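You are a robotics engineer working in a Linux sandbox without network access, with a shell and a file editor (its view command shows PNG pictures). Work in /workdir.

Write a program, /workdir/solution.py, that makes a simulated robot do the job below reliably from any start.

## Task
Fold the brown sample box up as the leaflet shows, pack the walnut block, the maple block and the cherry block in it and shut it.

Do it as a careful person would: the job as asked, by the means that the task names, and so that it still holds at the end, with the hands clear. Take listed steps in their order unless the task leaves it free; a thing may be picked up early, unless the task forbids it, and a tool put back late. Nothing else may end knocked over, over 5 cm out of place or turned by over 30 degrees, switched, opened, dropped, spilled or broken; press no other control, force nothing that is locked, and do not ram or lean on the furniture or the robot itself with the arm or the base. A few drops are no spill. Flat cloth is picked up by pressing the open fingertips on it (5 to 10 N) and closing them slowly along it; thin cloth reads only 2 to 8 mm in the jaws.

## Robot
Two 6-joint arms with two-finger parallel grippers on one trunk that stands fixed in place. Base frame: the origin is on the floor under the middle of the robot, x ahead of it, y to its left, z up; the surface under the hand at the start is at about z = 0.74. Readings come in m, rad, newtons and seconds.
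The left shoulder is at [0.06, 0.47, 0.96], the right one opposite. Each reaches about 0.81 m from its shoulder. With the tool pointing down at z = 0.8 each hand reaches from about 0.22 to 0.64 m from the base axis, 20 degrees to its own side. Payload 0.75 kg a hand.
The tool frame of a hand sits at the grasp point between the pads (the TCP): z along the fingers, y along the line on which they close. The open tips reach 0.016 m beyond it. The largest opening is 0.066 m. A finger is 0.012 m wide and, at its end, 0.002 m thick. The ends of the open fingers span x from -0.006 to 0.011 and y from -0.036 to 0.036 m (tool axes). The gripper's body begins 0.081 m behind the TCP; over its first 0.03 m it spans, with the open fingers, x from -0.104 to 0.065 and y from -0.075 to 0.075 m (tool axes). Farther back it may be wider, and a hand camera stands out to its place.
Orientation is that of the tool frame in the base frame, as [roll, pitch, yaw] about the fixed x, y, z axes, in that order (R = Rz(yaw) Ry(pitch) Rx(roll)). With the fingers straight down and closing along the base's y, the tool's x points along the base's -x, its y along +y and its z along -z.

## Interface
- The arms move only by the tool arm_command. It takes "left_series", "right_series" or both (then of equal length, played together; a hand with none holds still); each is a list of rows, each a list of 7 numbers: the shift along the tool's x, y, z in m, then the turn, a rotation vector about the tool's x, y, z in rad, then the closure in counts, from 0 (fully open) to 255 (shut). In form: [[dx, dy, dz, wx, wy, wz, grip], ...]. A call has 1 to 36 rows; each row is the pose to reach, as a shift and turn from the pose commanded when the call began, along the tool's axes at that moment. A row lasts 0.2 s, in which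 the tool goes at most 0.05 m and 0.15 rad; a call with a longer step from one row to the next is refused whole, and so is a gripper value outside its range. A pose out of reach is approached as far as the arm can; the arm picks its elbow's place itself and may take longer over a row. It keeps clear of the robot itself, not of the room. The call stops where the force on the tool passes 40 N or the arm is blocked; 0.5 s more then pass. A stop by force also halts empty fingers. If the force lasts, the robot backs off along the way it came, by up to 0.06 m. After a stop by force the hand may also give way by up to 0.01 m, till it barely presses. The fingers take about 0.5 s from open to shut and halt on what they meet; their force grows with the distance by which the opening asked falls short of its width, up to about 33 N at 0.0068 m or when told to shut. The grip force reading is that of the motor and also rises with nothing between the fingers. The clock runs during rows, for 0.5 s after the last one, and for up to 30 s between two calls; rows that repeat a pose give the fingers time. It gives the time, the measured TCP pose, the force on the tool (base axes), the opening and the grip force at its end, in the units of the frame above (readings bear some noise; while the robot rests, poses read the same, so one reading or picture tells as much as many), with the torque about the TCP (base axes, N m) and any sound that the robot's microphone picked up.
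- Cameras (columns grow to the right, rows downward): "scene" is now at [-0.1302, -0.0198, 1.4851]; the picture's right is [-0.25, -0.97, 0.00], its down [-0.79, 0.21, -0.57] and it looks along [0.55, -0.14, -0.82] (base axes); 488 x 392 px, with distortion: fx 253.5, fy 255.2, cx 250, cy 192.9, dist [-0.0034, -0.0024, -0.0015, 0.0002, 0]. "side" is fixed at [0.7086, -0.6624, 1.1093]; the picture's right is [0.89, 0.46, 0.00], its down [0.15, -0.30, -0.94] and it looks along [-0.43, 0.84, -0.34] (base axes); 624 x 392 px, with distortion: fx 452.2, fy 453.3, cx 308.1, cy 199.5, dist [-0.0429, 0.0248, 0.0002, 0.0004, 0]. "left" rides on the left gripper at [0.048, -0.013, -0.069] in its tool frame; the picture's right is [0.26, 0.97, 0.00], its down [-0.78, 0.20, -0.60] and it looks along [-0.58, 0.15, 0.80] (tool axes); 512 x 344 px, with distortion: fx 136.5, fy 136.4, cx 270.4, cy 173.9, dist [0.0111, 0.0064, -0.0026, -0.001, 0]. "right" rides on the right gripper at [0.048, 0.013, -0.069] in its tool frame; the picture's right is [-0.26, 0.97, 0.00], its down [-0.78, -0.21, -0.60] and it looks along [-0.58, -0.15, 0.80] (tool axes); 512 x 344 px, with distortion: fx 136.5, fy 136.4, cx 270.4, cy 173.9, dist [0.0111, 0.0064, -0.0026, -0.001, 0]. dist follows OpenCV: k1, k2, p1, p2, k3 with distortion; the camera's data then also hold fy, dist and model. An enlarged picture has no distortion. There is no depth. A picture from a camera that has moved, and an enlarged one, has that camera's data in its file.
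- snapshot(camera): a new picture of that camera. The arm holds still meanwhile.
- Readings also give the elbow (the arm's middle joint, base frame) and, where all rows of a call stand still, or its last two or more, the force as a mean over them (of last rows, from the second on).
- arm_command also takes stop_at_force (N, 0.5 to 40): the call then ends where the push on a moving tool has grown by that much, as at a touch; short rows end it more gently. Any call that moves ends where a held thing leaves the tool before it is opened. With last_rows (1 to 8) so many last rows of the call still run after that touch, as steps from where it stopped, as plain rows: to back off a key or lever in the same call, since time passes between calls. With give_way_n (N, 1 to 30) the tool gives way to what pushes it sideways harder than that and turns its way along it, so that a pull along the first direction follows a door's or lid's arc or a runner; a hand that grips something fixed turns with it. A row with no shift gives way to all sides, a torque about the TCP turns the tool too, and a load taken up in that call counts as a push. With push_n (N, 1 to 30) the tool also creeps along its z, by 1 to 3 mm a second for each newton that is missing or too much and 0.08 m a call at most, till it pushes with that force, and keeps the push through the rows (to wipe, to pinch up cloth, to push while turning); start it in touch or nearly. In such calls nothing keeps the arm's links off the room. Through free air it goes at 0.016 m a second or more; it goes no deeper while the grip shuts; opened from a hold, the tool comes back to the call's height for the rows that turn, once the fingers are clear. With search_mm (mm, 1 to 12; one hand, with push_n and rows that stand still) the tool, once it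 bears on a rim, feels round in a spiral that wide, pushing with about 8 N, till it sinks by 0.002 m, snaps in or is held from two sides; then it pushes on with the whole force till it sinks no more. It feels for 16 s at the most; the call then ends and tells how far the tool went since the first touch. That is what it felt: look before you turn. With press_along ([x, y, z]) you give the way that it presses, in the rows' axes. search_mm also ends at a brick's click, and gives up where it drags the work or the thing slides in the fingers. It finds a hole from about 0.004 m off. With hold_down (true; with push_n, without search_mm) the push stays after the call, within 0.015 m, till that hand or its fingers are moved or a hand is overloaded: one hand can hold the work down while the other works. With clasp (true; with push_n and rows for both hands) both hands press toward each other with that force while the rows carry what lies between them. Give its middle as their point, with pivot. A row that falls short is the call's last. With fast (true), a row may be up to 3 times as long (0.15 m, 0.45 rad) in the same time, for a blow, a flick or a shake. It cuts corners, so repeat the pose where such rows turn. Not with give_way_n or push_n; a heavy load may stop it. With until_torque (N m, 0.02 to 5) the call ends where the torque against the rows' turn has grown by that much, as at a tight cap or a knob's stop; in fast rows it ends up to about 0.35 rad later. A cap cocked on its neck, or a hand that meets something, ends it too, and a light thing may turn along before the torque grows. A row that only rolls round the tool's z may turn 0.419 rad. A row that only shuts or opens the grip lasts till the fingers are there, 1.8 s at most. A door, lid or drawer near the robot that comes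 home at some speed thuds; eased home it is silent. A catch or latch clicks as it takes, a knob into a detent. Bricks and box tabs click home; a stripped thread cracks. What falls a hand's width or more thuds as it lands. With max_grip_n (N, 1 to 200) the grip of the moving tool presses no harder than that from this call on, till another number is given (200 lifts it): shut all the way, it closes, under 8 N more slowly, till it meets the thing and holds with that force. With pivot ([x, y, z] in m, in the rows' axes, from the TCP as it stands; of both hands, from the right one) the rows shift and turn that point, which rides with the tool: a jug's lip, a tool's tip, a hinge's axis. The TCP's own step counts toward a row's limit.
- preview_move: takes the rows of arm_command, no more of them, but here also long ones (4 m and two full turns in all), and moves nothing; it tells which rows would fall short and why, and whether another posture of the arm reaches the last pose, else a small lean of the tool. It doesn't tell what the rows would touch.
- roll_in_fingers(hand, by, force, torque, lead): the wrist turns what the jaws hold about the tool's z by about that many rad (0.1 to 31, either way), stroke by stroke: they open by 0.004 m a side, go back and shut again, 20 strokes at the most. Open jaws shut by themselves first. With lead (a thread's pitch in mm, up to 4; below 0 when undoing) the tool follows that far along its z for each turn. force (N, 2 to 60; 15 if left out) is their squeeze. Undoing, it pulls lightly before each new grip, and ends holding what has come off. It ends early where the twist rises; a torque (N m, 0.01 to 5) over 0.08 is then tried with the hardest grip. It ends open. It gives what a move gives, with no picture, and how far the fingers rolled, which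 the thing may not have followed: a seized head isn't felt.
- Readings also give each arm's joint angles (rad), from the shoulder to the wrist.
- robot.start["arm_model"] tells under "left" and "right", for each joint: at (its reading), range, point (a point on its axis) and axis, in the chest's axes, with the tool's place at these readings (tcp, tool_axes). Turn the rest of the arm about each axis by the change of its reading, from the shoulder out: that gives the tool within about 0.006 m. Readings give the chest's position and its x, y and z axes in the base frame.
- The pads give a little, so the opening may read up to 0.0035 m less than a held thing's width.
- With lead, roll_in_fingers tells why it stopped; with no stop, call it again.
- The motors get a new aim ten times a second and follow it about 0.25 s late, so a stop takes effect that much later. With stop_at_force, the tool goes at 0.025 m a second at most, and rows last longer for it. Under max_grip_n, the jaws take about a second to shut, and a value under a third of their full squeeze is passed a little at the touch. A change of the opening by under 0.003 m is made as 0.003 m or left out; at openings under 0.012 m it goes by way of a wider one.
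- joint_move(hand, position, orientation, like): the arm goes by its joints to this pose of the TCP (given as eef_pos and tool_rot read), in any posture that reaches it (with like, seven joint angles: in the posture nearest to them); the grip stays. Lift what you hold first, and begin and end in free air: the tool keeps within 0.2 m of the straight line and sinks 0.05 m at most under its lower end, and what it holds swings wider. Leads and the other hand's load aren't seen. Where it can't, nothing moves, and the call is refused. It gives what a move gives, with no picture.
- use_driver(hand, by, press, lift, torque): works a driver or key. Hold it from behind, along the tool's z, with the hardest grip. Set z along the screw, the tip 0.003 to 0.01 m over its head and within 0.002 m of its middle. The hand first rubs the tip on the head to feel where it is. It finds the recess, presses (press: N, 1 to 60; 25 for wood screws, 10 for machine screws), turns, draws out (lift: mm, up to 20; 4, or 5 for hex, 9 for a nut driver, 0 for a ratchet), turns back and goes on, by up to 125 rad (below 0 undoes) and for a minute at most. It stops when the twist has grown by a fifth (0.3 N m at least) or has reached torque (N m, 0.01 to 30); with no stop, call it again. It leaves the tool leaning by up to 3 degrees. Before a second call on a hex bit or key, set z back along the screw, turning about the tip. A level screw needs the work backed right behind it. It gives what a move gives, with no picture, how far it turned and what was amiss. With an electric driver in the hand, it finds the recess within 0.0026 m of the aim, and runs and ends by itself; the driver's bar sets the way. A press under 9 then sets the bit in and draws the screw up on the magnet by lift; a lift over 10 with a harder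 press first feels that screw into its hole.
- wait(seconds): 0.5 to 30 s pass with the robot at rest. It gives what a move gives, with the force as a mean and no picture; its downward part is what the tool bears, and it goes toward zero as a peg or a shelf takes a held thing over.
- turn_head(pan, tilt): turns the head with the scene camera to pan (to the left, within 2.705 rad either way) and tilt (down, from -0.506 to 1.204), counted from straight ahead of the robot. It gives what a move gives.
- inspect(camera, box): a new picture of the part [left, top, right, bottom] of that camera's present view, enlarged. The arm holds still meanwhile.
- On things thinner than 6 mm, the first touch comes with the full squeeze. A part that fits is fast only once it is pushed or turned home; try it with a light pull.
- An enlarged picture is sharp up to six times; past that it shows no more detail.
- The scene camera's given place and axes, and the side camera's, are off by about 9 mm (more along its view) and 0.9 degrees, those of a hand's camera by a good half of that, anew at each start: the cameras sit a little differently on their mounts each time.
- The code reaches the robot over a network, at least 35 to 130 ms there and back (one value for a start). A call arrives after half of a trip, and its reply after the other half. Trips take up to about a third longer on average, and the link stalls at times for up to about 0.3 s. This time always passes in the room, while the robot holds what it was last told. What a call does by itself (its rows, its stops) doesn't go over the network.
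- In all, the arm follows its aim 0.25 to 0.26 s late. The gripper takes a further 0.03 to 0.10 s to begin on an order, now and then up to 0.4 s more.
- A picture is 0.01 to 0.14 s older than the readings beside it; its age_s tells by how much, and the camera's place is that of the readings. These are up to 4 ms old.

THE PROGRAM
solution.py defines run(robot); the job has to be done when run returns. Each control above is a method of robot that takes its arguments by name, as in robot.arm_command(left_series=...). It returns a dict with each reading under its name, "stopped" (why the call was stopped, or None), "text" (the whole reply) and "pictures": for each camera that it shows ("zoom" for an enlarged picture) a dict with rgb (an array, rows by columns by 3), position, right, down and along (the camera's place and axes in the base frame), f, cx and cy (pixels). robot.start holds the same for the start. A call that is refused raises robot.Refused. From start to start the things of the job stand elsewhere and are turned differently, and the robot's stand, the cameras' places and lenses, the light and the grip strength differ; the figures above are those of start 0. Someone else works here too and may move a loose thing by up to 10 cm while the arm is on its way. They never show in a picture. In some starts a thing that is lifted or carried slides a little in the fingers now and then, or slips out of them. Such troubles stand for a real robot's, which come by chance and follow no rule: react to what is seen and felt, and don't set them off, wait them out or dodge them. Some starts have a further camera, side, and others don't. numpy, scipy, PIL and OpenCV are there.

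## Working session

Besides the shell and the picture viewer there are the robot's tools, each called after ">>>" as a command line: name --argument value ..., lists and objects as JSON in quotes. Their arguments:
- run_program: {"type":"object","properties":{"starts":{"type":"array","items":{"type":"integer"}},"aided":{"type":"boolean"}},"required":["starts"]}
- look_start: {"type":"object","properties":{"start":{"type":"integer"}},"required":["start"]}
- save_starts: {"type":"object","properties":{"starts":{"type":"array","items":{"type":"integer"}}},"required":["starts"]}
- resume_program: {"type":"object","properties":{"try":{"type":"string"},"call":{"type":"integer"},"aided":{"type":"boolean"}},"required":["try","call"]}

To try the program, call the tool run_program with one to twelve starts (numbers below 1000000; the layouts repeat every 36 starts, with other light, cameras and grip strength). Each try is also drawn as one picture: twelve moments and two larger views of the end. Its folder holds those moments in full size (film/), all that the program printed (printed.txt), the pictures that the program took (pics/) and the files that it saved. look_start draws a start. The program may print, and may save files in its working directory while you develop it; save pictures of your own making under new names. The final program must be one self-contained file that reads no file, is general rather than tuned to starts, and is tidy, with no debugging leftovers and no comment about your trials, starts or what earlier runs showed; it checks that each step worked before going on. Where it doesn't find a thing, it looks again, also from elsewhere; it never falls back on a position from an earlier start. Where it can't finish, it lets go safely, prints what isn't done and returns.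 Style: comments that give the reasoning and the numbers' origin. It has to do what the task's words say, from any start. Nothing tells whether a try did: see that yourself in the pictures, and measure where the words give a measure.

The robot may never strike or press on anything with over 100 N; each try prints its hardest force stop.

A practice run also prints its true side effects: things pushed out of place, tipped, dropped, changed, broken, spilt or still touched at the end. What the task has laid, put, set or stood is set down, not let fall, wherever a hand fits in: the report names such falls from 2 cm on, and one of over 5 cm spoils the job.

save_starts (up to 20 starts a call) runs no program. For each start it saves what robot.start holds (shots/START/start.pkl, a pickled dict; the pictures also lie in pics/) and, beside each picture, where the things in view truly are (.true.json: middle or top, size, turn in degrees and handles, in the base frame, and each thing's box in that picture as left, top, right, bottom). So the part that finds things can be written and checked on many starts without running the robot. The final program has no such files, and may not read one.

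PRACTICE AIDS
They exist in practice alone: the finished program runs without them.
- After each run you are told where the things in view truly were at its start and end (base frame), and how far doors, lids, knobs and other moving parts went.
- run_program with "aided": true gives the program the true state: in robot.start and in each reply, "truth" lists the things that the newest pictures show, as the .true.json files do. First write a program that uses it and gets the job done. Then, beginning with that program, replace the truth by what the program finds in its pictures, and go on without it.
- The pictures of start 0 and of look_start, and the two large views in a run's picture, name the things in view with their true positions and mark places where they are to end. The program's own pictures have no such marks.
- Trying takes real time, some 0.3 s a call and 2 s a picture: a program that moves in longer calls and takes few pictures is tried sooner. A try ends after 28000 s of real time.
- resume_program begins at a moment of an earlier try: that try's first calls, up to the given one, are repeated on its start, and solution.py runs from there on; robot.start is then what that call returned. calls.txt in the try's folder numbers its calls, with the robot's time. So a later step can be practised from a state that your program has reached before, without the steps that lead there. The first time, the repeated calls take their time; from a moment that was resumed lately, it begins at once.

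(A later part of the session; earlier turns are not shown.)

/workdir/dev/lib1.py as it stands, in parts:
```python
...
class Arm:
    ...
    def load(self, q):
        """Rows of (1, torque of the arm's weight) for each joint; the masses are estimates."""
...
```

```bash
cd /workdir; cat src/a_core.py
```

```text
import itertools

import cv2
import numpy as np
from scipy.optimize import least_squares
from scipy.spatial import ConvexHull, cKDTree
from scipy.spatial.transform import Rotation

MM = 1e-3
TABLE = 0.74


class Trouble(Exception):
    """A step has failed and cannot be put right."""


# ---------------------------------------------------------------- geometry

def unit(v):
    v = np.asarray(v, float)
    return v / (np.linalg.norm(v, axis=-1, keepdims=True) + 1e-12)


def rot(vector):
    return cv2.Rodrigues(np.asarray(vector, float))[0]


def rotvec(R):
    return Rotation.from_matrix(R).as_rotvec()


def rot_y(a):
    c, s = np.cos(a), np.sin(a)
    return np.array([[c, 0, s], [0, 1, 0], [-s, 0, c]])


def rot_z(a):
    c, s = np.cos(a), np.sin(a)
    return np.array([[c, -s, 0], [s, c, 0], [0, 0, 1]])


def pose(p=(0, 0, 0), R=np.eye(3)):
    T = np.eye(4)
    T[:3, :3], T[:3, 3] = R, p
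    return T


def inverse(T):
    return pose(-T[:3, :3].T @ T[:3, 3], T[:3, :3].T)


def twist(x):
    return pose(x[:3], rot(x[3:]))


def untwist(T):
    return np.r_[T[:3, 3], rotvec(T[:3, :3])]


def apply(T, points):
    return np.asarray(points) @ T[:3, :3].T + T[:3, 3]


def moved(T, shift):
    return pose(T[:3, 3] + shift, T[:3, :3])


def blend(A, B, s):
    return pose(A[:3, 3] * (1 - s) + B[:3, 3] * s, A[:3, :3] @ rot(s * rotvec(A[:3, :3].T @ B[:3, :3])))


def apart(A, B):
    """Distance and angle between two poses."""
    return np.linalg.norm(A[:3, 3] - B[:3, 3]), np.linalg.norm(rotvec(A[:3, :3].T @ B[:3, :3]))


def wrap(a, period=2 * np.pi):
    return (a + period / 2) % period - period / 2


def heading(degrees):
    return np.array([np.cos(np.radians(degrees)), np.sin(np.radians(degrees)), 0])


def lean(toward, by, jaws):
    """Tool axes of a hand that points down, is turned by `jaws` from its start
    orientation and then leans its body `by` toward a heading (all in degrees)."""
    return rot(np.radians(by) * heading(toward + 90)) @ rot_z(np.radians(jaws)) @ rot_y(np.pi)


# ---------------------------------------------------------------- the arms

# Link lengths and joint ranges are those of robot.start["arm_model"].
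UPPER_ARM, FOREARM, WRIST_TO_TCP = np.array([0.0596, 0, 0.3]), 0.3, 0.1998
JOINT_LOW = np.array([-3.054, -1.815, 0.035, -3.054, -1.833, -3.054])
JOINT_HIGH = np.array([3.054, 1.222, 3.107, 3.054, 2.199, 3.054])
# All plans place the middle of the fingertips, which lies here in the tool frame.
TIP = pose([0.0025, 0, 0.016])
OPEN = 0.066
# N m per rad of the joints' servos, from their sag under the arm's weight.
STIFFNESS = np.array([210, 280, 350, 80, 100, 30])


class Arm:
    """One arm: its kinematics, its calibration and a model of its soft joints."""

    def __init__(self, name):
        self.name = name
        self.sign = -1 if name == "left" else 1
        self.shoulder = np.array([0.06, -0.47 * self.sign, 0.96])
        self.offsets, self.shift, self.mount = np.zeros(6), np.zeros(3), np.eye(4)
        self.q = self.aim = self.goal = None
        self.width = self.opening = OPEN
        # A joint comes to rest short of its aim by sag + friction * (way it moved).
        # Both grow with the load: columns are 1 and the weight's torque.
        self.sag = np.array([[0, 0], [6, 2.8], [6, 0], [0, 6], [0, 10], [0, 0]]) * 1e-3
        self.friction = np.array([[2.5, 0], [12.5, 1], [9, 0], [5, 0], [5, 0], [3, 0]]) * 1e-3
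        self.rests = []

    def chain(self, q):
        """TCP pose, Jacobian and (shoulder, elbow, wrist) of the ideal arm."""
        s = self.sign
        R0 = rot_z(s * q[0])
        R1 = R0 @ rot_y(q[1])
        R2 = R1 @ rot_y(q[2])
        R4 = R2 @ rot_z(s * q[3]) @ rot_y(q[4])
        R5 = R4 @ rot_z(s * q[5])
        elbow = self.shoulder + R1 @ UPPER_ARM
        wrist = elbow + R2[:, 2] * FOREARM
        tcp = wrist + R5[:, 2] * WRIST_TO_TCP
        axes = np.array([s * R0[:, 2], R1[:, 1], R2[:, 1], s * R2[:, 2], R4[:, 1], s * R5[:, 2]])
        points = np.array([self.shoulder, self.shoulder, elbow, wrist, wrist, wrist])
        return pose(tcp, R5), np.vstack([np.cross(axes, tcp - points).T, axes.T]), points[1:4]

    def tip(self, q=None):
        """Where the fingertips truly are at these joint readings."""
        return moved(self.chain((self.q if q is None else q) + self.offsets)[0], self.shift) @ TIP

    def joints_for(self, tip, near=None):
        """The joint readings that put the fingertips there, or None if there are none."""
        T = moved(tip, -self.shift) @ inverse(TIP)
        wrist = T[:3, 3] - WRIST_TO_TCP * T[:3, 2] - self.shoulder
        out, upper = np.hypot(*wrist[:2]), np.linalg.norm(UPPER_ARM)
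        cosine = (wrist @ wrist - upper ** 2 - FOREARM ** 2) / (2 * upper * FOREARM)
        if abs(cosine) > 1:
            return None
        swing, bend, crank = np.arctan2(wrist[1], wrist[0]), np.arccos(cosine), np.arctan2(*UPPER_ARM[::2])
        rise = np.arctan2(out, wrist[2]) - np.arctan2(FOREARM * np.sin(bend), upper + FOREARM * cosine)
        M = (rot_z(swing) @ rot_y(rise + bend)).T @ T[:3, :3]
        s = self.sign
        options = [np.array([s * swing, rise - crank, bend + crank, s * np.arctan2(f * M[1, 2], f * M[0, 2]),
                             f * np.arccos(np.clip(M[2, 2], -1, 1)), s * np.arctan2(f * M[2, 1], -f * M[2, 0])])
                   - self.offsets for f in (1, -1)]
        q = options[0] if near is None else min(options, key=lambda o: np.abs(o - near).sum())
        return q if (q > JOINT_LOW + 0.03).all() and (q < JOINT_HIGH - 0.03).all() else None

    def load(self, q):
        """Rows of (1, torque of the arm's weight) for each joint; the masses are estimates."""
        T, J, (shoulder, elbow, wrist) = self.chain(q)
        masses = np.array([0.8, 0.73, 0.11, 0.6])
        centres = np.array([shoulder + 0.7 * (elbow - shoulder), elbow + 0.63 * (wrist - elbow),
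                            wrist + 0.04 * T[:3, 2], wrist + 0.11 * T[:3, 2] - 0.015 * T[:3, 0]])
        torque = np.zeros(6)
        for j, (point, first) in enumerate([(shoulder, 0), (elbow, 1), (wrist, 2), (wrist, 2), (wrist, 3)], 1):
            torque[j] = J[3:, j] @ np.cross(masses[first:] @ (centres[first:] - point), [0, 0, -9.81])
        return np.column_stack([np.ones(6), torque])

    def play(self, q):
        """Sag and half the width of the friction's dead band at this posture."""
        load = self.load(q)
        return (self.sag * load).sum(1), (self.friction * np.abs(load)).sum(1)

    def learn(self, way):
        """Take in where the joints came to rest after a free move, and refit sag and friction."""
        sag, friction = self.play(self.q)
        self.rests.append((self.q - self.aim, way, self.load(self.q)))
        errors, ways, loads = (np.array(x) for x in zip(*self.rests[-40:]))
        for j in range(6):
            rows = np.abs(ways[:, j]) > 0.99
            load, w = loads[rows, j], ways[rows, j]
            left = errors[rows, j] - load @ self.sag[j] + w * (np.abs(load) @ self.friction[j])
            A = np.column_stack([np.ones(len(w)), -w])
            change = np.linalg.solve(A.T @ A + 1.5 * np.eye(2), A.T @ left)
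            self.sag[j, 0] += change[0]
            self.friction[j, 0] = max(self.friction[j, 0] + change[1], 1e-3)

    def read(self, reply):
        q = np.delete(reply[self.name + "_joint angles"], 2)
        T, J, _ = self.chain(q)
        # The position is read ten times as finely as the angles, so it refines them.
        self.q = q + np.linalg.pinv(J[:3]) @ (reply[self.name + "_eef_pos"] - T[:3, 3])
        self.width = reply[self.name + "_gripper_width"]
        self.force = np.array(reply[self.name + "_ft_force"])

    def aims(self, postures, pushes):
        """The aims that take the joints through these postures, pushing with these forces."""
        way, last, aims = self.way, self.planned, []
        for q, push in zip(postures, pushes):
            # A joint counts as having turned round after 3 mrad; less would only chatter.
            way = np.clip(way + (q - last) / 0.0015, -1, 1)
            sag, friction = self.play(q)
            torque = self.chain(q)[1][:3].T @ push
            aims.append(np.clip(q - sag + friction * way + torque / STIFFNESS, JOINT_LOW + 0.004, JOINT_HIGH - 0.004))
            last = q
        return aims, way


class Point:
    """A waypoint: fingertip pose, jaw opening, push in N, and the step per 0.2 s row on the way to it."""

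    def __init__(self, tip, opening=None, push=(0, 0, 0), step=0.02, dwell=0, by_joints=False):
        self.tip, self.opening, self.push = tip, opening, np.array(push, float)
        self.step, self.dwell, self.by_joints = step, dwell, by_joints


class Body:
    """The robot's two arms, moved along waypoints in true coordinates."""

    def __init__(self, robot):
        self.robot = robot
        self.left, self.right = self.arms = Arm("left"), Arm("right")
        self.heard = ""
        self.read(robot.start)
        for arm in self.arms:
            self.take_up(arm)

    def read(self, reply):
        self.reply = reply
        for arm in self.arms:
            arm.read(reply)

    @staticmethod
    def rows(arm, points):
        """Posture, opening and push for each row of a path that begins where the arm is."""
        q, opening, push, rows = arm.planned, arm.opening, arm.push, []
        for point in points:
            start, q_start = arm.tip(q), q
            distance, angle = apart(start, point.tip)
            # Turning about the tips swings the wrist, 0.2 m up, so it counts as a way too.
            count = max(distance / point.step, angle / min(0.11, point.step / 0.1), 1)
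            if point.by_joints:
                q_end = arm.joints_for(point.tip)
                if q_end is None:
                    raise Trouble(f"the {arm.name} hand cannot reach {point.tip[:3, 3].round(3)}")
                count = max(count, np.abs(q_end - q).max() / 0.13)
            count = int(np.ceil(count))
            new_opening = opening if point.opening is None else point.opening
            for s in np.arange(1, count + 1) / count:
                new = q_start + s * (q_end - q_start) if point.by_joints else arm.joints_for(blend(start, point.tip, s), q)
                if new is None or np.abs(new - q).max() > 1:
                    raise Trouble(f"the {arm.name} hand cannot go straight to {point.tip[:3, 3].round(3)}")
                q = new
                rows.append((q, opening + s * (new_opening - opening), push + s * (point.push - push)))
            opening, push = new_opening, point.push
            rows += rows[-1:] * point.dwell
        return rows

    def move(self, paths, learn=False, **options):
        """Play the paths ({arm: waypoints}) together; returns why they were stopped, or None."""
        plans, ways = {}, {}
        for arm, points in paths.items():
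            postures, openings, pushes = zip(*self.rows(arm, points))
            aims, ways[arm] = arm.aims(postures, pushes)
            plan, last = [], arm.aim
            for aim, opening in zip(aims, openings):
                # Crossing the dead band may make a row longer than is allowed: split it.
                distance, angle = apart(arm.chain(last)[0], arm.chain(aim)[0])
                parts = int(max(distance / 0.047, angle / 0.14)) + 1
                plan += [(last + (aim - last) * (k + 1) / parts, opening) for k in range(parts)]
                last = aim
            plans[arm], arm.push, arm.planned, arm.way = plan, pushes[-1], postures[-1], ways[arm]
        length = max(map(len, plans.values()))
        for first in range(0, length, 36):
            series = {}
            for arm, plan in plans.items():
                part = (plan + plan[-1:] * length)[first:min(first + 36, length)]
                back = inverse(arm.chain(arm.aim)[0])
                series[arm.name + "_series"] = [
                    untwist(back @ arm.chain(aim)[0]).tolist() + [int(round(255 * (1 - opening / OPEN)))]
                    for aim, opening in part]
                arm.aim, arm.opening = part[-1]
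            self.read(self.robot.arm_command(**series, **options))
            self.heard += self.reply["text"]
            short = "out of reach" in self.reply["text"]
            if self.reply["stopped"] or short:
                for arm in plans:
                    self.take_up(arm)
                return self.reply["stopped"] or "out of reach"
        if learn:
            for arm in plans:
                arm.learn(ways[arm])
        return None

    def take_up(self, arm):
        """After a stop the robot aims at the pose it measured."""
        arm.aim, arm.planned, arm.push, arm.way = arm.q.copy(), arm.q.copy(), np.zeros(3), np.zeros(6)

    def fix_aim(self, arm, tip):
        """Go by joint_move, the one absolute command, after which the arm's aim is known exactly."""
        q = arm.joints_for(tip)
        T = arm.chain(q)[0]
        self.read(self.robot.joint_move(hand=arm.name, position=T[:3, 3].tolist(), like=np.insert(q, 2, 0).tolist(),
                                        orientation=Rotation.from_matrix(T[:3, :3]).as_euler("xyz").tolist()))
        self.take_up(arm)
        arm.aim = q
```

```bash
cd /workdir; cat src/b_vision0.py src/z_dev.py
```

```text
# ---------------------------------------------------------------- pictures

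CARD = 3 * MM
OUTLINE = [(0, -176.1), (27.5, -176.1), (29.5, -179), (60.5, -179), (62.5, -176.1), (76, -176.1), (78.6, -127.1),
           (82.5, -127.1), None,
           (84.2, -127.1), (84.2, -136.7), (114.8, -136.7), (124.7, -116.9), (124.7, -78.6), (126.6, -78.6),
           (126.6, 78.6), (124.7, 78.6), (124.7, 110.3), (114.8, 130.6), (84.2, 130.6), None,
           (77.8, 133.3), (84.2, 134.4), (92.3, 139.8), (102.2, 151.5), (114.4, 172.4), (114.4, 258.4),
           (77.8, 272.4), (77.8, 279.6), (72.7, 280), (61.2, 316), (0, 316), None,
           (26.9, -77), (26.9, -72.4), (63.3, -72.4), (63.3, -77), (26.9, -77)]


def outline_samples():
    points, normals = [], []
    for a, b in zip(OUTLINE[:-1], OUTLINE[1:]):
        if a is None or b is None or np.hypot(*np.subtract(b, a)) < 6:
            continue
        length, t = np.hypot(*np.subtract(b, a)), unit(np.subtract(b, a))
        count = max(1, int((length - 3) / 4))
        for s, side in itertools.product((np.arange(count) + 0.5) / count, (1, -1)):
            p = a + t * (1.5 + s * (length - 3))
            points.append([side * p[0] * MM, p[1] * MM, CARD / 2])
            normals.append([side * t[1], -t[0], 0])
    return np.array(points), np.array(normals)


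RIM, RIM_OUT = outline_samples()


def finger_corners(side, width):
    """Corners of a finger's hull in the tip frame."""
    return np.array([[x * half * MM, side * (width / 2 + y * MM), -back * MM]
                     for back, half, inner, outer in ((0, 6, 0, 2), (16, 11.5, 0, 8), (56, 25, 4, 23), (73, 30, 6, 25), (97, 17, 6, 25))
                     for x in (-1, 1) for y in (inner, outer)])


def sample(image, uv):
    grid = np.asarray(uv, np.float32).reshape(len(uv), -1, 2)
    values = cv2.remap(image, grid[..., 0], grid[..., 1], cv2.INTER_LINEAR, borderMode=cv2.BORDER_REPLICATE)
    return values.reshape(uv.shape[:-1] + image.shape[2:])


class View:
    """A picture and the camera that took it."""

    def __init__(self, picture):
        self.rgb = picture["rgb"].astype(np.float32)
        self.height, self.width = self.rgb.shape[:2]
        self.f = np.array([picture["f"], picture.get("fy", picture["f"])])
        self.centre = np.array([picture["cx"], picture["cy"]])
        self.dist = picture.get("dist")
        u, _, v = np.linalg.svd(np.column_stack([picture["right"], picture["down"], picture["along"]]))
        self.told = self.pose = pose(picture["position"], u @ v)
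        self.free = np.ones(self.rgb.shape[:2], np.float32)
        self.warm = cv2.GaussianBlur(self.rgb[..., 0] - self.rgb[..., 2], (0, 0), 0.7)

    def lens(self, points):
        """Pixels of points given in the camera's frame."""
        xy = points[..., :2] / np.maximum(points[..., 2:], 1e-3)
        if self.dist is not None:
            k1, k2, p1, p2, k3 = self.dist
            x, y = np.moveaxis(np.clip(xy, -4, 4), -1, 0)
            r2 = x * x + y * y
            k = 1 + r2 * (k1 + r2 * (k2 + r2 * k3))
            xy = np.stack([x * k + 2 * p1 * x * y + p2 * (r2 + 2 * x * x), y * k + p1 * (r2 + 2 * y * y) + 2 * p2 * x * y], -1)
        return self.centre + self.f * xy

    def pixels(self, points):
        return self.lens(apply(inverse(self.pose), points))

    def inside(self, uv, margin=3):
        return ((uv > margin) & (uv < [self.width - 1 - margin, self.height - 1 - margin])).all(-1)

    def hide(self, corners, margin):
        """Mark the pixels behind a convex thing as of no use."""
        local = apply(inverse(self.pose), corners)
        i, j = np.triu_indices(len(local), 1)
        dense = np.concatenate([local[i] + s * (local[j] - local[i]) for s in np.linspace(0, 1, 7)])
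        dense = dense[dense[:, 2] > 0.004]
        if len(dense) > 2:
            hull = cv2.convexHull(np.clip(self.lens(dense), -3000, 3000).astype(np.int32))
            cv2.fillConvexPoly(self.free, hull, 0)
            cv2.polylines(self.free, [hull], True, 0, 2 * margin + 1)


def fit_blank(view, X, reaches=(16, 10, 6, 4, 3, 2, 2)):
    """Refine the flat blank's pose X in a camera's frame from the steps from card to table.
    Returns the pose, its information matrix, and the number and share of the rim's points that fit."""
    along = np.cross(RIM_OUT, [0, 0, 1.0])
    for reach in reaches:
        uv = view.lens(apply(X, RIM))
        t = unit(view.lens(apply(X, RIM + 1e-4 * along)) - uv)
        n = np.column_stack([t[:, 1], -t[:, 0]])
        n *= np.sign(((view.lens(apply(X, RIM + 1e-4 * RIM_OUT)) - uv) * n).sum(1))[:, None]
        steps = np.arange(-reach - 1, reach + 1.01, 0.5)
        line = uv[:, None] + n[:, None] * steps[:, None]
        warm = sample(view.warm, line)
        drop = (warm[:, :-2] - warm[:, 2:]) * (sample(view.free, line)[:, 1:-1] > 0.99)
        i, k = np.arange(len(uv)), np.clip(drop.argmax(1), 1, drop.shape[1] - 2)
        a, b, c = drop[i, k - 1], drop[i, k], drop[i, k + 1]
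        edge = uv + n * (steps[k + 1] + 0.25 * np.clip((a - c) / np.minimum(a - 2 * b + c, -1e-6), -2, 2))[:, None]
        seen = (apply(X, RIM)[:, 2] > 0.02) & view.inside(uv) & (sample(view.free, uv[:, None])[:, 0] > 0.99)
        used = seen & (b > 3)
        if used.sum() < 20:
            return X, np.zeros((6, 6)), 0, 0
        for _ in range(4):
            local = apply(X, RIM)
            miss = ((edge - view.lens(local)) * n).sum(1)
            slope = np.column_stack([((view.lens(local + d) - view.lens(local)) * n).sum(1) / 1e-5 for d in 1e-5 * np.eye(3)])
            J = np.hstack([slope, np.cross(local, slope)])
            weight = used / (1 + (miss / max(0.4, reach / 4)) ** 2)
            information = J.T @ (J * weight[:, None])
            damping = np.diag([1e4] * 3 + [1e2] * 3) * (reach / 4) ** 2 * (10 if reach > 5 else 1)
            X = twist(np.linalg.solve(information + damping, J.T @ (weight * miss))) @ X
    good = (used & (np.abs(miss) < 1)).sum()
    return X, information, good, good / seen.sum()


def search_blank(view, X):
    """As fit_blank, from a guess that may be some degrees off: first try turns of the camera."""
    best = []
    for a, b in itertools.product(np.radians(np.arange(-10, 10.1, 1.25)), repeat=2):
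        Y = pose(R=rot([a, b, 0])) @ X
        local = apply(Y, RIM)
        uv = view.lens(local)
        n = unit(view.lens(apply(Y, RIM + 1e-4 * RIM_OUT)) - uv)
        pair = np.stack([uv - 4 * n, uv + 4 * n], 1)
        seen = (local[:, 2] > 0.02) & view.inside(uv) & (sample(view.free, pair).min(1) > 0.99)
        best.append((np.clip(-np.diff(sample(view.warm, pair))[:, 0], -20, 20) @ seen, a, b))
    fits = [fit_blank(view, pose(R=rot([a, b, 0])) @ X) for _, a, b in sorted(best)[-3:] + [(0, 0, 0)]]
    return max(fits, key=lambda fit: fit[2] * fit[3])


def on_table(x, y, yaw, height=CARD / 2):
    return pose([x, y, TABLE + height], rot_z(yaw))


def calibrate(arms, shots, blank):
    """Fit joint offsets, base shift and camera mount of both arms, and the blank's place,
    to shots of (arm, joints, camera in the tip frame as told, blank in the camera, information)."""
    spread = np.r_[np.tile(np.r_[[0.012, 0.012, 0.015, 0.04, 0.04, 0.04], [0.006] * 3, [0.005] * 3, [0.008] * 3], 2), 0.03, 0.03, 0.1]
    floor = np.diag([0.0004 ** 2] * 3 + [0.0015 ** 2] * 3)
    roots = [np.linalg.cholesky(np.linalg.inv(0.4 * np.linalg.inv(s[4] + np.eye(6)) + floor)).T for s in shots]

    def take(x):
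        x = x * spread
        for arm, part in zip(arms, (x[:15], x[15:30])):
            arm.offsets, arm.shift, arm.mount = part[:6], part[6:9], twist(part[9:])
        return on_table(*(blank + x[30:]))

    def misses(x):
        B = take(x)
        return np.concatenate([x] + [root @ untwist(X @ inverse(B) @ arm.tip(q) @ camera @ arm.mount)
                                     for root, (arm, q, camera, X, _) in zip(roots, shots)])

    fit = least_squares(misses, np.zeros(33), method="lm")
    return take(fit.x), np.sqrt((fit.fun[33:].reshape(-1, 6) ** 2).mean(1))


# ---------------------------------------------------------------- dev harness
import pickle, time, os, traceback
np.set_printoptions(precision=3, suppress=True, linewidth=170)
SHORT={'right side':'sF','left side':'sN','right front ear':'feF','left front ear':'feN','right back ear':'beF','left back ear':'beN','front wall':'fw','wall top':'top','inner wall':'in','back wall':'bw','lid':'lid','right lid wing':'wF','left lid wing':'wN','lid flap':'flap'}
class Rec:
    def __init__(s,robot):
        s._r=robot; s.start=robot.start; s.Refused=robot.Refused; s.log=[]; s.truth={}; s.n=0; s.tag=''; s.t0=time.time()
        s._tr(robot.start)
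    def _tr(s,r):
        t=r.get('truth')
        if t is None: return
        if isinstance(t,dict): t=t['things']
        s.fresh=set()
        for x in t:
            k=x['name'].replace('brown sample box ',''); k=SHORT.get(k,k); s.truth[k]=x; s.fresh.add(k)
    def __getattr__(s,k):
        if k.startswith('_'): raise AttributeError(k)
        def f(**a):
            r=getattr(s._r,k)(**a); s.n+=1; s._tr(r)
            s.log.append(dict(call=k,args=a,r=r,tag=s.tag,n=s.n))
            ex=[l for l in r['text'].split('\n') if l and k in('arm_command','wait','joint_move') and not l.startswith(('left_','right_','time','chest','head','left joints','right joints','stops so far'))]
            if ex: print('  !',s.n,s.tag,[x[:200] for x in ex])
            return r
        return f
    def box(s):
        b=s.truth['brown sample box']
        # the pivots give the yaw more finely than the rounded figure
        return on_table(b['centre'][0],b['centre'][1],np.radians(b['yaw']))
    def state(s):
        b=s.truth['brown sample box']
        return '%s yaw %g tilt %g '%(b['centre'],b['yaw'],b.get('tilt',0))+' '.join('%s%s=%.0f'%(k,'' if k in s.fresh else '?',s.truth[k]['now']) for k in SHORT.values() if k in s.truth and abs(s.truth[k]['now'])>0.6)
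    def save(s,**kw):
        pickle.dump(dict(start=s.start,log=s.log,**kw),open('log.pkl','wb'))
        print('real s',round(time.time()-s.t0),'calls',s.n)
```

```bash
cd /workdir; cat dev/cal_exp.py dev/exp_base.py dev/prim.py dev/mk.sh dev/e4.py dev/mont.py
```

```text
def park(arm): return pose([0.32,-0.40*arm.sign,1.0],lean(0,0,0))
CALPOSES=[(0.32,0.22,0.88,90,10,60),(0.38,0.10,0.85,170,30,0),(0.36,0.0,0.85,115,30,30),(0.33,0.10,0.86,120,15,-40),(0.30,0.18,0.86,-30,15,-70),(0.40,0.12,0.85,60,30,-70),(0.34,0.02,0.84,120,25,-130),(0.33,0.16,0.86,70,45,-90)]
def hand_view(body,arm):
    v=View(body.robot.snapshot(camera=arm.name)['pictures'][arm.name])
    v.cam=inverse(arm.chain(arm.q)[0]@TIP)@v.told
    v.pose=arm.tip()@v.cam@arm.mount
    for s in (1,-1): v.hide(apply(arm.tip(),finger_corners(s,arm.width)),9)
    return v
def do_cal(body,B0,verbose=True):
    shots=[];blank=np.array([B0[0,3],B0[1,3],np.arctan2(B0[1,0],B0[0,0])]);B=B0
    for arm in body.arms: body.fix_aim(arm,park(arm))
    for arm in body.arms:
        m=-arm.sign
        for k,(x,y,z,az,tilt,jaws) in enumerate(CALPOSES):
            T=pose([x,m*y,z],lean(m*az,tilt,m*jaws))
            body.move({arm:[Point(T,step=0.035,by_joints=True)]},learn=True)
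            e=(arm.tip()-T)[:3,3]*1000
            v=hand_view(body,arm)
            X,info,n,share=search_blank(v,inverse(v.pose)@B)
            pe=(B@inverse(X)@inverse(v.cam@arm.mount)-arm.tip())[:3,3]*1000
            if verbose: print(arm.name,k,'track',e.round(1),'fit',n,round(share,2),'pred err',pe.round(1))
            if n>40 and share>0.7:
                shots.append((arm,arm.q.copy(),v.cam,X,info))
                B,chi=calibrate(body.arms,shots,blank)
        body.move({arm:[Point(park(arm),step=0.04,by_joints=True)]},learn=True)
    print('chi',chi.round(1));print('B',B[:3,3],np.degrees(np.arctan2(B[1,0],B[0,0])),'true',B0[:3,3])
    for arm in body.arms: print(arm.name,'off',(arm.offsets*1000).round(),'shift',(arm.shift*1000).round(1),'mount',(untwist(arm.mount)*1000).round(1),'sag',(arm.sag[:,0]*1000).round(1),'fr',(arm.friction[:,0]*1000).round(1))
    return B,shots

def resume(robot,path):
    d=pickle.load(open(path,'rb'))
    robot=Rec(robot); body=Body(robot)
    for a,c in zip(body.arms,d['cal']): a.__dict__.update(c)
    body.read(robot.start)
    for a,c in zip(body.arms,d['cal']):
        if 'planned' not in c: a.planned=a.q.copy()
    st=d['start']['truth']; st=st['things'] if isinstance(st,dict) else st
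    b=[x for x in st if x['name']=='brown sample box'][0]
    G=d.get('G'); 
    if G is None: G=d['B']@inverse(on_table(b['centre'][0],b['centre'][1],np.radians(b['yaw'])))
    robot.G=G
    for k,v in d.get('truth',{}).items(): robot.truth.setdefault(k,v)
    return robot,body,G
def finish(robot,body):
    robot.save(cal=[dict(a.__dict__) for a in body.arms],G=robot.G,truth=robot.truth)
def zoom(robot,P,half=0.2):
    v=View(robot.snapshot(camera='scene')['pictures']['scene']) if not hasattr(zoom,'v') else zoom.v
    zoom.v=v
    u=v.pixels(np.array(P,float)); s=max(half*v.f[0]/np.linalg.norm(P-v.pose[:3,3]),41)
    return robot.inspect(camera='scene',box=[int(u[0]-s),int(u[1]-s*.8),int(u[0]+s),int(u[1]+s*.8)])
def side(robot,P,half=0.2):
    v=View(robot.snapshot(camera='side')['pictures']['side']) if not hasattr(side,'v') else side.v
    side.v=v
    u=v.pixels(np.array(P,float)); s=max(half*v.f[0]/np.linalg.norm(P-v.pose[:3,3]),52)
    return robot.inspect(camera='side',box=[int(u[0]-s),int(u[1]-s*.63),int(u[0]+s),int(u[1]+s*.63)])
def at(B,p,R,finger=0,w=OPEN):
    "tip pose so that the end of one finger (pad side) is at p (mm, box frame, z from table)"
    R=B[:3,:3]@R
    return pose(apply(B,np.array(p,float)*MM-[0,0,CARD/2])-R[:,1]*finger*w/2,R)
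def where(B,arm,finger=0):
    T=arm.tip(); return ((apply(inverse(B),T[:3,3]+T[:3,1]*finger*arm.width/2)+[0,0,CARD/2])/MM).round(1)

def handzoom(robot,arm,P,half=0.03):
    if not hasattr(handzoom,'v'): handzoom.v={}
    if arm.name not in handzoom.v:
        v=View(robot.snapshot(camera=arm.name)['pictures'][arm.name]); v.cam=inverse(arm.chain(arm.q)[0]@TIP)@v.told; handzoom.v[arm.name]=v
    v=handzoom.v[arm.name]; v.pose=arm.tip()@v.cam@arm.mount
    u=v.pixels(np.array(P,float)); s=max(half*v.f[0]/np.linalg.norm(P-v.pose[:3,3]),43)
    u=np.clip(u,[s,s*.67],[511-s,343-s*.67])
    return robot.inspect(camera=arm.name,box=[int(u[0]-s),int(u[1]-s*.67),int(u[0]+s),int(u[1]+s*.67)])
def raw(body,arm,aim,n=1,**o):
    back=inverse(arm.chain(arm.aim)[0]); rows=[untwist(back@arm.chain(arm.aim+(aim-arm.aim)*(k+1)/n)[0]).tolist()+[int(round(255*(1-arm.opening/OPEN)))] for k in range(n)]
    body.read(body.robot.arm_command(**{arm.name+'_series':rows},**o)); arm.aim=aim.copy()
def show(tag,body,arm):
    T,J,P=arm.chain(arm.q); Jw=np.cross(J[3:,:3].T,P[2]-P[[0,0,1]]); M=np.array(body.reply[arm.name+'_torque'])
    print(tag,((arm.aim-arm.q)*1e3).round(0).astype(int),'z %.1f'%((arm.tip()[2,3]-TABLE)*1e3),(Jw@arm.force).round(1),(J[3:].T@M)[3:].round(2))
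def jaws(body,arm,w,n=2,**o):
    arm.opening=w; raw(body,arm,arm.aim,n,**o)
def frame(B,p,head):
    "panel frame: origin on the table below the crease, x outward"
    return moved(B,[0,0,-CARD/2])@pose(np.r_[p,0]*MM,rot_z(np.radians(head)))
def span(F,inner,outer,f,side=0):
    "tip pose with toes at inner and outer (u,w in mm); f=+1: tool y points outward"
    a,b=np.array([inner[0],0,inner[1]])*MM,np.array([outer[0],0,outer[1]])*MM
    y=unit(b-a); z=np.array([y[2],0,-y[0]]); Rm=rot(y*np.radians(side))@np.column_stack([np.cross(f*y,z),f*y,z])
    return F@pose((a+b)/2,Rm),np.linalg.norm(b-a)
def toes(F,arm,f):
    T=inverse(F)@arm.tip(); return [((T[:3,3]+T[:3,1]*f*s*arm.width/2)/MM).round(1) for s in(-1,1)]
def cs(d): return np.cos(np.radians(d)),np.sin(np.radians(d))
def about_toe(F,u,b,width,f,side=0,w=3):
    "hand with the inner toe at (u,w), leaning inward by b"
    c,s=cs(b); return span(F,(u,w),(u+width*c,w+width*s),f,side)[0]
def stroke_path(F,u,r,th0,th1,b0,f,side,press,n=4):
    "inner toe fixed at u, the outer pad sticks to the panel's lower corner"
    def corner(th):
        c,s=cs(th); return np.array([r*c+1.5*s-u,1.5+r*s-1.5*c-3])
    v=corner(th0); c,s=cs(b0); up=-v[0]*s+v[1]*c
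    out=[]
    for th in np.linspace(th0,th1,n+1):
        v=corner(th); width=np.sqrt(v@v-up*up); b=np.degrees(np.arctan2(v[1],v[0])-np.arctan2(up,width))
        out.append((Point(about_toe(F,u,b,width,f,side),push=(0,0,-press),step=0.004),b,width))
    return out
def fold_up(body,arm,F,r,f,side,over,rep):
    first=True
    for u,th0,th1,b0,press in ((r-60,0,25,-2.2,18),(r-55,10,52,-1,12)):
        T=about_toe(F,u,b0,66,f,side); path=stroke_path(F,u,r,th0,th1,b0,f,side,press)
        pre=[Point(moved(T,[0,0,0.06]),opening=OPEN,step=0.035,by_joints=True)] if first else []
        body.move({arm:pre+[Point(moved(T,[0,0,0.004]),step=0.008),Point(T,step=0.002,push=(0,0,-press))]}); first=False
        body.move({arm:[Point(path[0][0].tip,opening=0.0,push=(0,0,-press),dwell=3)]},max_grip_n=11); rep('grip %.1f'%path[0][2])
        body.move({arm:[p[0] for p in path[1:]]}); rep('stroke b%.0f w%.1f'%path[-1][1:])
        T=about_toe(F,u+2,path[-1][1]-3,66,f,side,w=6)
        body.move({arm:[Point(path[-1][0].tip,opening=OPEN,step=0.004),Point(T,step=0.004,dwell=1)]})
    T=about_toe(F,-14,0,66,f,side,w=6)
    body.move({arm:[Point(T,step=0.008)]}); rep('set')
    pts=[Point(about_toe(F,-3,0,w,f,side,w=4),opening=w*MM,step=0.004) for w in (42,30,18)]+[Point(about_toe(F,-1.5,0,3,f,side,w=4.5),opening=0.0,step=0.004,dwell=3)]
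    body.move({arm:pts},max_grip_n=25); rep('pinch')
    T0=arm.tip(arm.planned); H=F@pose([0,0,1.5*MM])
    turn=lambda b:H@pose(R=rot_y(-np.radians(b)))@inverse(H)@T0
    body.move({arm:[Point(turn(b),step=0.006) for b in (over/2,over)]}); rep('over')
    T=moved(turn(over-15),[0,0,0.003])
    body.move({arm:[Point(T,step=0.006),Point(T,opening=0.03,dwell=1),Point(moved(T,[0,0,0.06]),step=0.012)]}); rep('off')
def drag(body,arm,B,B1,p,R,press=8,rep=None):
    T=at(B,(*p,3),R); T1=B1@inverse(B)@T
    body.move({arm:[Point(moved(T,[0,0,0.05]),opening=OPEN,step=0.035,by_joints=True),Point(moved(T,[0,0,0.004]),step=0.008),Point(T,step=0.002,push=(0,0,-press))]})
    if rep: rep('pressed')
    body.move({arm:[Point(T1,step=0.006,push=(0,0,-press))]})
    if rep: rep('dragged')
    body.move({arm:[Point(moved(T1,[0,0,0.04]),step=0.008)]})
def about(F,T,b):
    H=F@pose([0,0,1.5*MM]); return H@pose(R=rot_y(-np.radians(b)))@inverse(H)@T
def ear_crack(body,arm,B,sx,f,rep,angles=(25,50),grip=22,yaw=6):
    F=frame(B,(sx*81.5,-137.5),0 if sx>0 else 180)
    Fy=F@pose([1.3*MM,0,0],rot_z(sx*np.radians(yaw)))
    T=span(Fy,(0,0.3),(48,0.3),f)[0]
    body.move({arm:[Point(moved(T,[0,0,0.06]),opening=0.048,step=0.035,by_joints=True),Point(moved(T,[0,0,0.008]),step=0.008)]}); rep('above',F)
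    e=(T[:3,3]-arm.tip()[:3,3])*[1,1,0]
    body.move({arm:[Point(moved(T,e),step=0.003)]}); rep('down',F)
    T=span(Fy,(1.4,0.3),(39.5,0.3),f)[0]
    body.move({arm:[Point(T,opening=0.0,dwell=3)]},max_grip_n=grip); rep('grip',F)
    last=0
    for b in angles:
        body.move({arm:[Point(about(F,T,a),step=0.006) for a in np.linspace(last,b,3)[1:]]}); rep(b,F); last=b
    T=about(F,T,last-15)
    body.move({arm:[Point(T,step=0.006)]}); rep('back',F)
    body.move({arm:[Point(T,opening=0.044,dwell=1),Point(moved(T,-0.04*T[:3,2]),step=0.01)]}); rep('off',F)
#!/bin/bash
# usage: mk.sh experiment.py
cd /workdir; cat src/a_core.py src/b_vision0.py src/z_dev.py dev/cal_exp.py dev/exp_base.py dev/prim.py > dev/lib1.py; cat dev/lib1.py $1 > solution.py
def run(robot):
    robot,body,G=resume(robot,'/workdir/runs/007_start1/log.pkl')
    L,R=body.arms
    try:
        robot.turn_head(pan=0.0,tilt=1.0)
        B=G@robot.box(); P=apply(B,[0.05,-0.08,0]); f=-1
        def rep(t,F): zoom(robot,P,0.12); print(t,R.width,*toes(F,R,f),R.force,body.reply['right_gripper_force'],robot.state())
        ear_crack(body,R,B,1,f,rep)
    except Exception: traceback.print_exc()
    finish(robot,body)
import numpy as np, cv2
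def mont(ims, cols, path='/workdir/m.png', scale=1.0, labels=None):
    ims=[cv2.resize(i,None,fx=scale,fy=scale,interpolation=cv2.INTER_CUBIC if scale>1 else cv2.INTER_AREA) if scale!=1 else i for i in ims]
    h=max(i.shape[0] for i in ims); w=max(i.shape[1] for i in ims)
    rows=(len(ims)+cols-1)//cols
    M=np.zeros((rows*h,cols*w,3),np.uint8)
    for k,i in enumerate(ims):
        y,x=(k//cols)*h,(k%cols)*w
        M[y:y+i.shape[0],x:x+i.shape[1]]=i[...,:3]
        if labels is not None: cv2.putText(M,str(labels[k]),(x+3,y+14),0,0.45,(255,255,0),1,cv2.LINE_AA)
    cv2.imwrite(path,M[...,::-1])
```

View /workdir/start0/pics/000_scene.png

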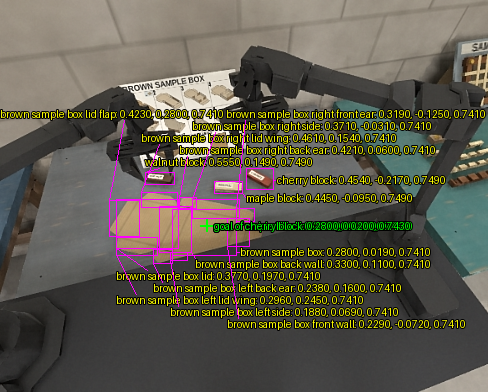

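```bash
cd /workdir; ls pics shots/0 shots/0/pics runs/019_start1 runs/019_start1/film; cat runs/019_start1/printed.txt | cut -c1-250 | tail -20; cat runs/017_start1/printed.txt | cut -c1-250 | tail -20; cat dev/e3.py dev/e2.py
```

```text
pics:

runs/019_start1:
calls.txt
film
film.png
log.pkl
pics
printed.txt
solution.py

runs/019_start1/film:
00_55s.png
01_61s.png
02_61s.png
03_66s.png
04_66s.png
05_66s.png
06_66s.png
07_71s.png
08_71s.png
09_78s.png
10_78s.png
11_78s.png

shots/0:
pics
start.pkl

shots/0/pics:
000_left.json
000_left.png
000_left.true.json
000_right.json
000_right.png
000_right.true.json
000_scene.json
000_scene.png
000_scene.true.json
000_side.json
000_side.png
000_side.true.json
above 0.0481 [-1.1  0.1  7.1] [46.8  5.2  6.8] [1.4 0.7 5.5] 0.0 [0.334, -0.082, 0.741] yaw 2 tilt 0 
down 0.0476 [4.6 3.1 3.1] [52.   8.   3.4] [-14.5  -7.5   8.9] 0.1 [0.334, -0.082, 0.741] yaw 2 tilt 0 
grip 0.0 [20.5  5.6  1.8] [20.5  5.6  1.8] [13.2  9.  -4.1] 0.1 [0.335, -0.082, 0.742] yaw 2 tilt 0 
25 0.0 [19.5  2.7  9.1] [19.5  2.7  9.1] [12.6  9.6 -7.8] 0.1 [0.336, -0.084, 0.742] yaw 2 tilt 0 
50 0.0 [14.1  1.9 15.8] [14.1  1.9 15.8] [4.3 3.  5.2] 0.0 [0.336, -0.084, 0.742] yaw 2 tilt 0 
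back 0.0 [18.5  3.5 13. ] [18.5  3.5 13. ] [-1.9 -0.4 -8.3] 0.0 [0.336, -0.084, 0.742] yaw 2 tilt 0 
off 0.0439 [-24.6  -1.6  32.2] [11.3  3.2 56.9] [ 5.1  5.3 -9.6] 0.1 [0.335, -0.084, 0.742] yaw 2 tilt 0 
real s 19 calls 16
down 0.066 [-20.   -0.6   2.6] [45.9 -0.5 -0.4] [-3.2 -2.8 22. ] 0.0 [0.334, -0.082, 0.741] yaw 2 tilt 0 
grip 0.0649 [-19.4  -0.5   2.5] [45.4 -0.5 -0.3] [14.9 12.9  7.2] 8.0 [0.334, -0.082, 0.741] yaw 2 tilt 0 
10 0.0644 [-19.6  -0.5   2.4] [44.6 -0.5  8.2] [13.8 12.   6.9] 8.0 [0.334, -0.082, 0.741] yaw 2 tilt 0 sF=11
20 0.0635 [-19.5  -0.4   2.7] [42.6 -0.4 16.4] [7.8 8.  7. ] 9.1 [0.334, -0.082, 0.741] yaw 2 tilt 0 sF=22
35 0.0557 [-16.6  -1.2   3.4] [34.5 -1.1 25.5] [9.3 8.3 1.3] 0.1 [0.332, -0.083, 0.742] yaw 2 tilt 0 sF=13
50 0.0193 [-8.9 -3.1  4.9] [ 7.2 -3.  15.6] [ 4.7  6.3 -1.9] 0.1 [0.337, -0.083, 0.742] yaw 2 tilt 0 sF=13
65 0.0 [-5.6 -7.6  3.7] [-5.6 -7.6  3.7] [3.7 2.9 5.7] 8.3 [0.336, -0.084, 0.741] yaw 2 tilt 0 sF=13
off 0.066 [-44.7  -2.4  17.1] [ 0.9 -2.5 64.8] [ 7.5 11.  -9.8] 0.0 [0.322, -0.08, 0.742] yaw 0 tilt 0 sF=13
real s 28 calls 18
def run(robot):
    robot,body,G=resume(robot,'/workdir/runs/007_start1/log.pkl')
    L,R=body.arms
    try:
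        robot.turn_head(pan=0.0,tilt=1.0)
        B=G@robot.box(); P=apply(B,[0,0.31,0.01])
        Rh=lean(-110,30,70)
        body.move({R:[Point(at(B,(0,150,40),Rh),opening=0.0,step=0.035,by_joints=True),Point(at(B,(0,150,7),Rh),step=0.008),Point(at(B,(0,150,6),Rh),push=(0,0,-16),step=0.008)]})
        Rl=lean(90,52,0); f=1
        def rep(t):
            handzoom(robot,L,P,0.05); print(t,L.width,where(B,L,f),L.force,body.reply['left_gripper_force'],where(B,R),robot.state(),robot.truth['flap']['now'])
        body.move({L:[Point(at(B,(0,322,30),Rl,f),step=0.035,by_joints=True),Point(at(B,(0,322,5),Rl,f),step=0.006),Point(at(B,(0,319,1),Rl,f),step=0.002),Point(at(B,(0,315.5,1),Rl,f),step=0.002,push=(0,-5,-2))]})
        rep('in')
        for w in (60,54,48,42,36,30,24,18,13):
            jaws(body,L,w*MM); rep(w)
            if body.reply['stopped'] or (w<50 and robot.truth['flap']['now']<1): break
        body.move({L:[Point(moved(L.tip(L.planned),[0,0.02,0.01]),step=0.005)]}); rep('off')
        for t in (2,10):
            robot.wait(seconds=t); zoom(robot,P,0.1); print('wait',t,robot.truth['flap']['now'])
    except Exception: traceback.print_exc()
    finish(robot,body)
def run(robot):
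    robot,body,G=resume(robot,'/workdir/runs/007_start1/log.pkl')
    L,R=body.arms
    try:
        T=pose([0.40,0.33,TABLE+0.10],lean(0,0,0))
        body.move({L:[Point(T,opening=0,step=0.035,by_joints=True),Point(moved(T,[0,0,-0.02]),step=0.003)]})
        show('free',body,L)
        for n in (1,1,1,10,36): raw(body,L,L.aim,n); show('zero%d'%n,body,L)
        for d,n in ((1,1),(1,1),(1,1),(1,10),(10,10),(10,1),(100,36),(-100,36),(100,4),(-100,4)):
            a=L.aim.copy(); a[0]+=d*1e-3; raw(body,L,a,n); show('waist%d/%d'%(d,n),body,L)
        for k in range(2): body.read(robot.wait(seconds=2)); show('wait',body,L)
    except Exception: traceback.print_exc()
    finish(robot,body)
```

View /workdir/runs/019_start1/film.png

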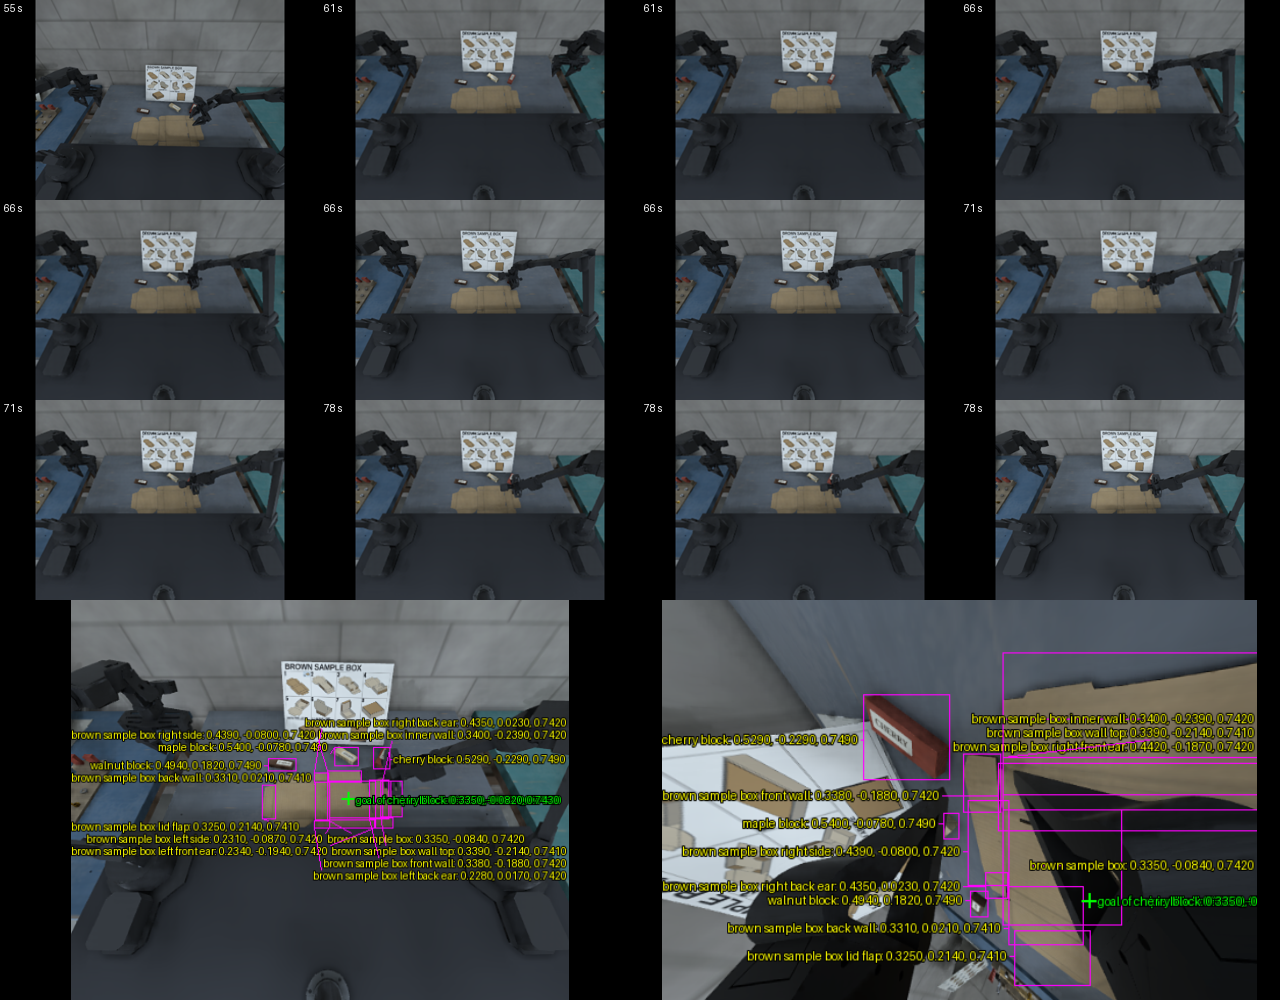

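```bash
cd /workdir; python3 -c "
import json
d=json.load(open('shots/1/pics/000_scene.true.json'))
t=d['things'] if isinstance(d,dict) else d
for x in t: print(x)
" | cut -c1-420; ls runs/00[2-5]*/pics | head -50
```

```text
{'name': 'brown sample box', 'centre': [0.334, -0.082, 0.741], 'size': [0.163, 0.163, 0.003], 'yaw': 2.0, 'tilt': 0, 'foot_top_z': [0.74, 0.743], 'box': [254, 235, 303, 277]}
{'name': 'walnut block', 'centre': [0.494, 0.182, 0.749], 'size': [0.1, 0.036, 0.018], 'yaw': 78.0, 'tilt': 0, 'foot_top_z': [0.74, 0.758], 'box': [198, 211, 224, 224]}
{'name': 'brown sample box inside', 'top': [0.334, -0.081, 0.743], 'size': [0.136, 0.126], 'yaw': 2.0}
{'name': 'maple block', 'centre': [0.54, -0.078, 0.749], 'size': [0.1, 0.036, 0.018], 'yaw': 50.0, 'tilt': 0, 'foot_top_z': [0.74, 0.758], 'box': [261, 201, 285, 220]}
{'name': 'cherry block', 'centre': [0.526, -0.229, 0.749], 'size': [0.1, 0.036, 0.018], 'yaw': 152.0, 'tilt': 0, 'foot_top_z': [0.74, 0.758], 'box': [301, 203, 317, 224]}
{'name': 'brown sample box back wall', 'centre': [0.33, 0.022, 0.741], 'moves': 'turns', 'axis': [1.0, 0.03, 0.0], 'pivot': [0.331, -0.001, 0.741], 'now': -0.0, 'shut_open': [90.0, 0.0], 'box': [242, 236, 255, 277]}
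{'name': 'brown sample box lid', 'centre': [0.327, 0.121, 0.741], 'moves': 'turns', 'axis': [1.0, 0.03, 0.0], 'pivot': [0.33, 0.044, 0.741], 'now': 0.0, 'shut_open': [90.0, 0.0], 'box': [197, 237, 242, 276]}
{'name': 'brown sample box right back ear', 'centre': [0.434, 0.025, 0.741], 'handles': [[0.429, 0.044, 0.741]], 'moves': 'turns', 'axis': [1.0, 0.03, 0.0], 'pivot': [0.436, -0.001, 0.741], 'now': 0.0, 'shut_open': [90.0, 0.0], 'box': [242, 227, 255, 235]}
{'name': 'brown sample box right lid wing', 'centre': [0.421, 0.127, 0.741], 'handles': [[0.433, 0.137, 0.741]], 'moves': 'turns', 'axis': [0.03, -1.0, 0.0], 'pivot': [0.404, 0.123, 0.741], 'now': 0.0, 'shut_open': [90.0, 0.0], 'box': [205, 229, 241, 237]}
{'name': 'brown sample box left lid wing', 'centre': [0.233, 0.121, 0.741], 'handles': [[0.221, 0.13, 0.741]], 'moves': 'turns', 'axis': [-0.03, 1.0, 0.0], 'pivot': [0.25, 0.118, 0.741], 'now': 0.0, 'shut_open': [90.0, 0.0], 'box': [199, 275, 240, 285]}
{'name': 'brown sample box left back ear', 'centre': [0.226, 0.018, 0.741], 'handles': [[0.235, 0.037, 0.741]], 'moves': 'turns', 'axis': [1.0, 0.03, 0.0], 'pivot': [0.226, -0.008, 0.741], 'now': 0.0, 'shut_open': [90.0, 0.0], 'box': [241, 277, 257, 286]}
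{'name': 'brown sample box lid flap', 'centre': [0.324, 0.215, 0.741], 'handles': [[0.324, 0.226, 0.741]], 'moves': 'turns', 'axis': [1.0, 0.03, 0.0], 'pivot': [0.325, 0.197, 0.741], 'now': 0.0, 'shut_open': [90.0, 0.0], 'box': [187, 239, 203, 274]}
{'name': 'brown sample box right side', 'centre': [0.438, -0.079, 0.741], 'moves': 'turns', 'axis': [0.03, -1.0, 0.0], 'pivot': [0.415, -0.08, 0.741], 'now': 0.0, 'shut_open': [90.0, 0.0], 'box': [254, 226, 295, 236]}
{'name': 'brown sample box left side', 'centre': [0.23, -0.086, 0.741], 'moves': 'turns', 'axis': [-0.03, 1.0, 0.0], 'pivot': [0.252, -0.085, 0.741], 'now': 0.0, 'shut_open': [90.0, 0.0], 'box': [256, 276, 304, 287]}
{'name': 'brown sample box front wall', 'centre': [0.337, -0.187, 0.741], 'moves': 'turns', 'axis': [-1.0, -0.03, 0.0], 'pivot': [0.336, -0.164, 0.741], 'now': -0.0, 'shut_open': [90.0, 0.0], 'box': [296, 235, 317, 276]}
{'name': 'brown sample box wall top', 'centre': [0.338, -0.212, 0.741], 'moves': 'turns', 'axis': [-1.0, -0.03, 0.0], 'pivot': [0.338, -0.209, 0.741], 'now': -0.0, 'shut_open': [90.0, 0.0], 'box': [307, 236, 318, 275]}
runs/002_start0/pics:
000_left.json
000_left.png
000_right.json
000_right.png
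000_scene.json
000_scene.png
000_side.json
000_side.png
002_scene.json
002_scene.png
003_zoom.json
003_zoom.png
004_zoom.json
004_zoom.png
005_zoom.json
005_zoom.png

runs/003_start0/pics:
000_left.json
000_left.png
000_right.json
000_right.png
000_scene.json
000_scene.png
000_side.json
000_side.png
003_scene.json
003_scene.png
004_zoom.json
004_zoom.png
005_zoom.json
005_zoom.png
006_zoom.json
006_zoom.png
007_zoom.json
007_zoom.png
008_zoom.json
008_zoom.png
009_zoom.json
009_zoom.png

runs/004_start1/pics:
000_left.json
000_left.png
000_right.json
000_right.png
000_scene.json
000_scene.png
000_side.json
```

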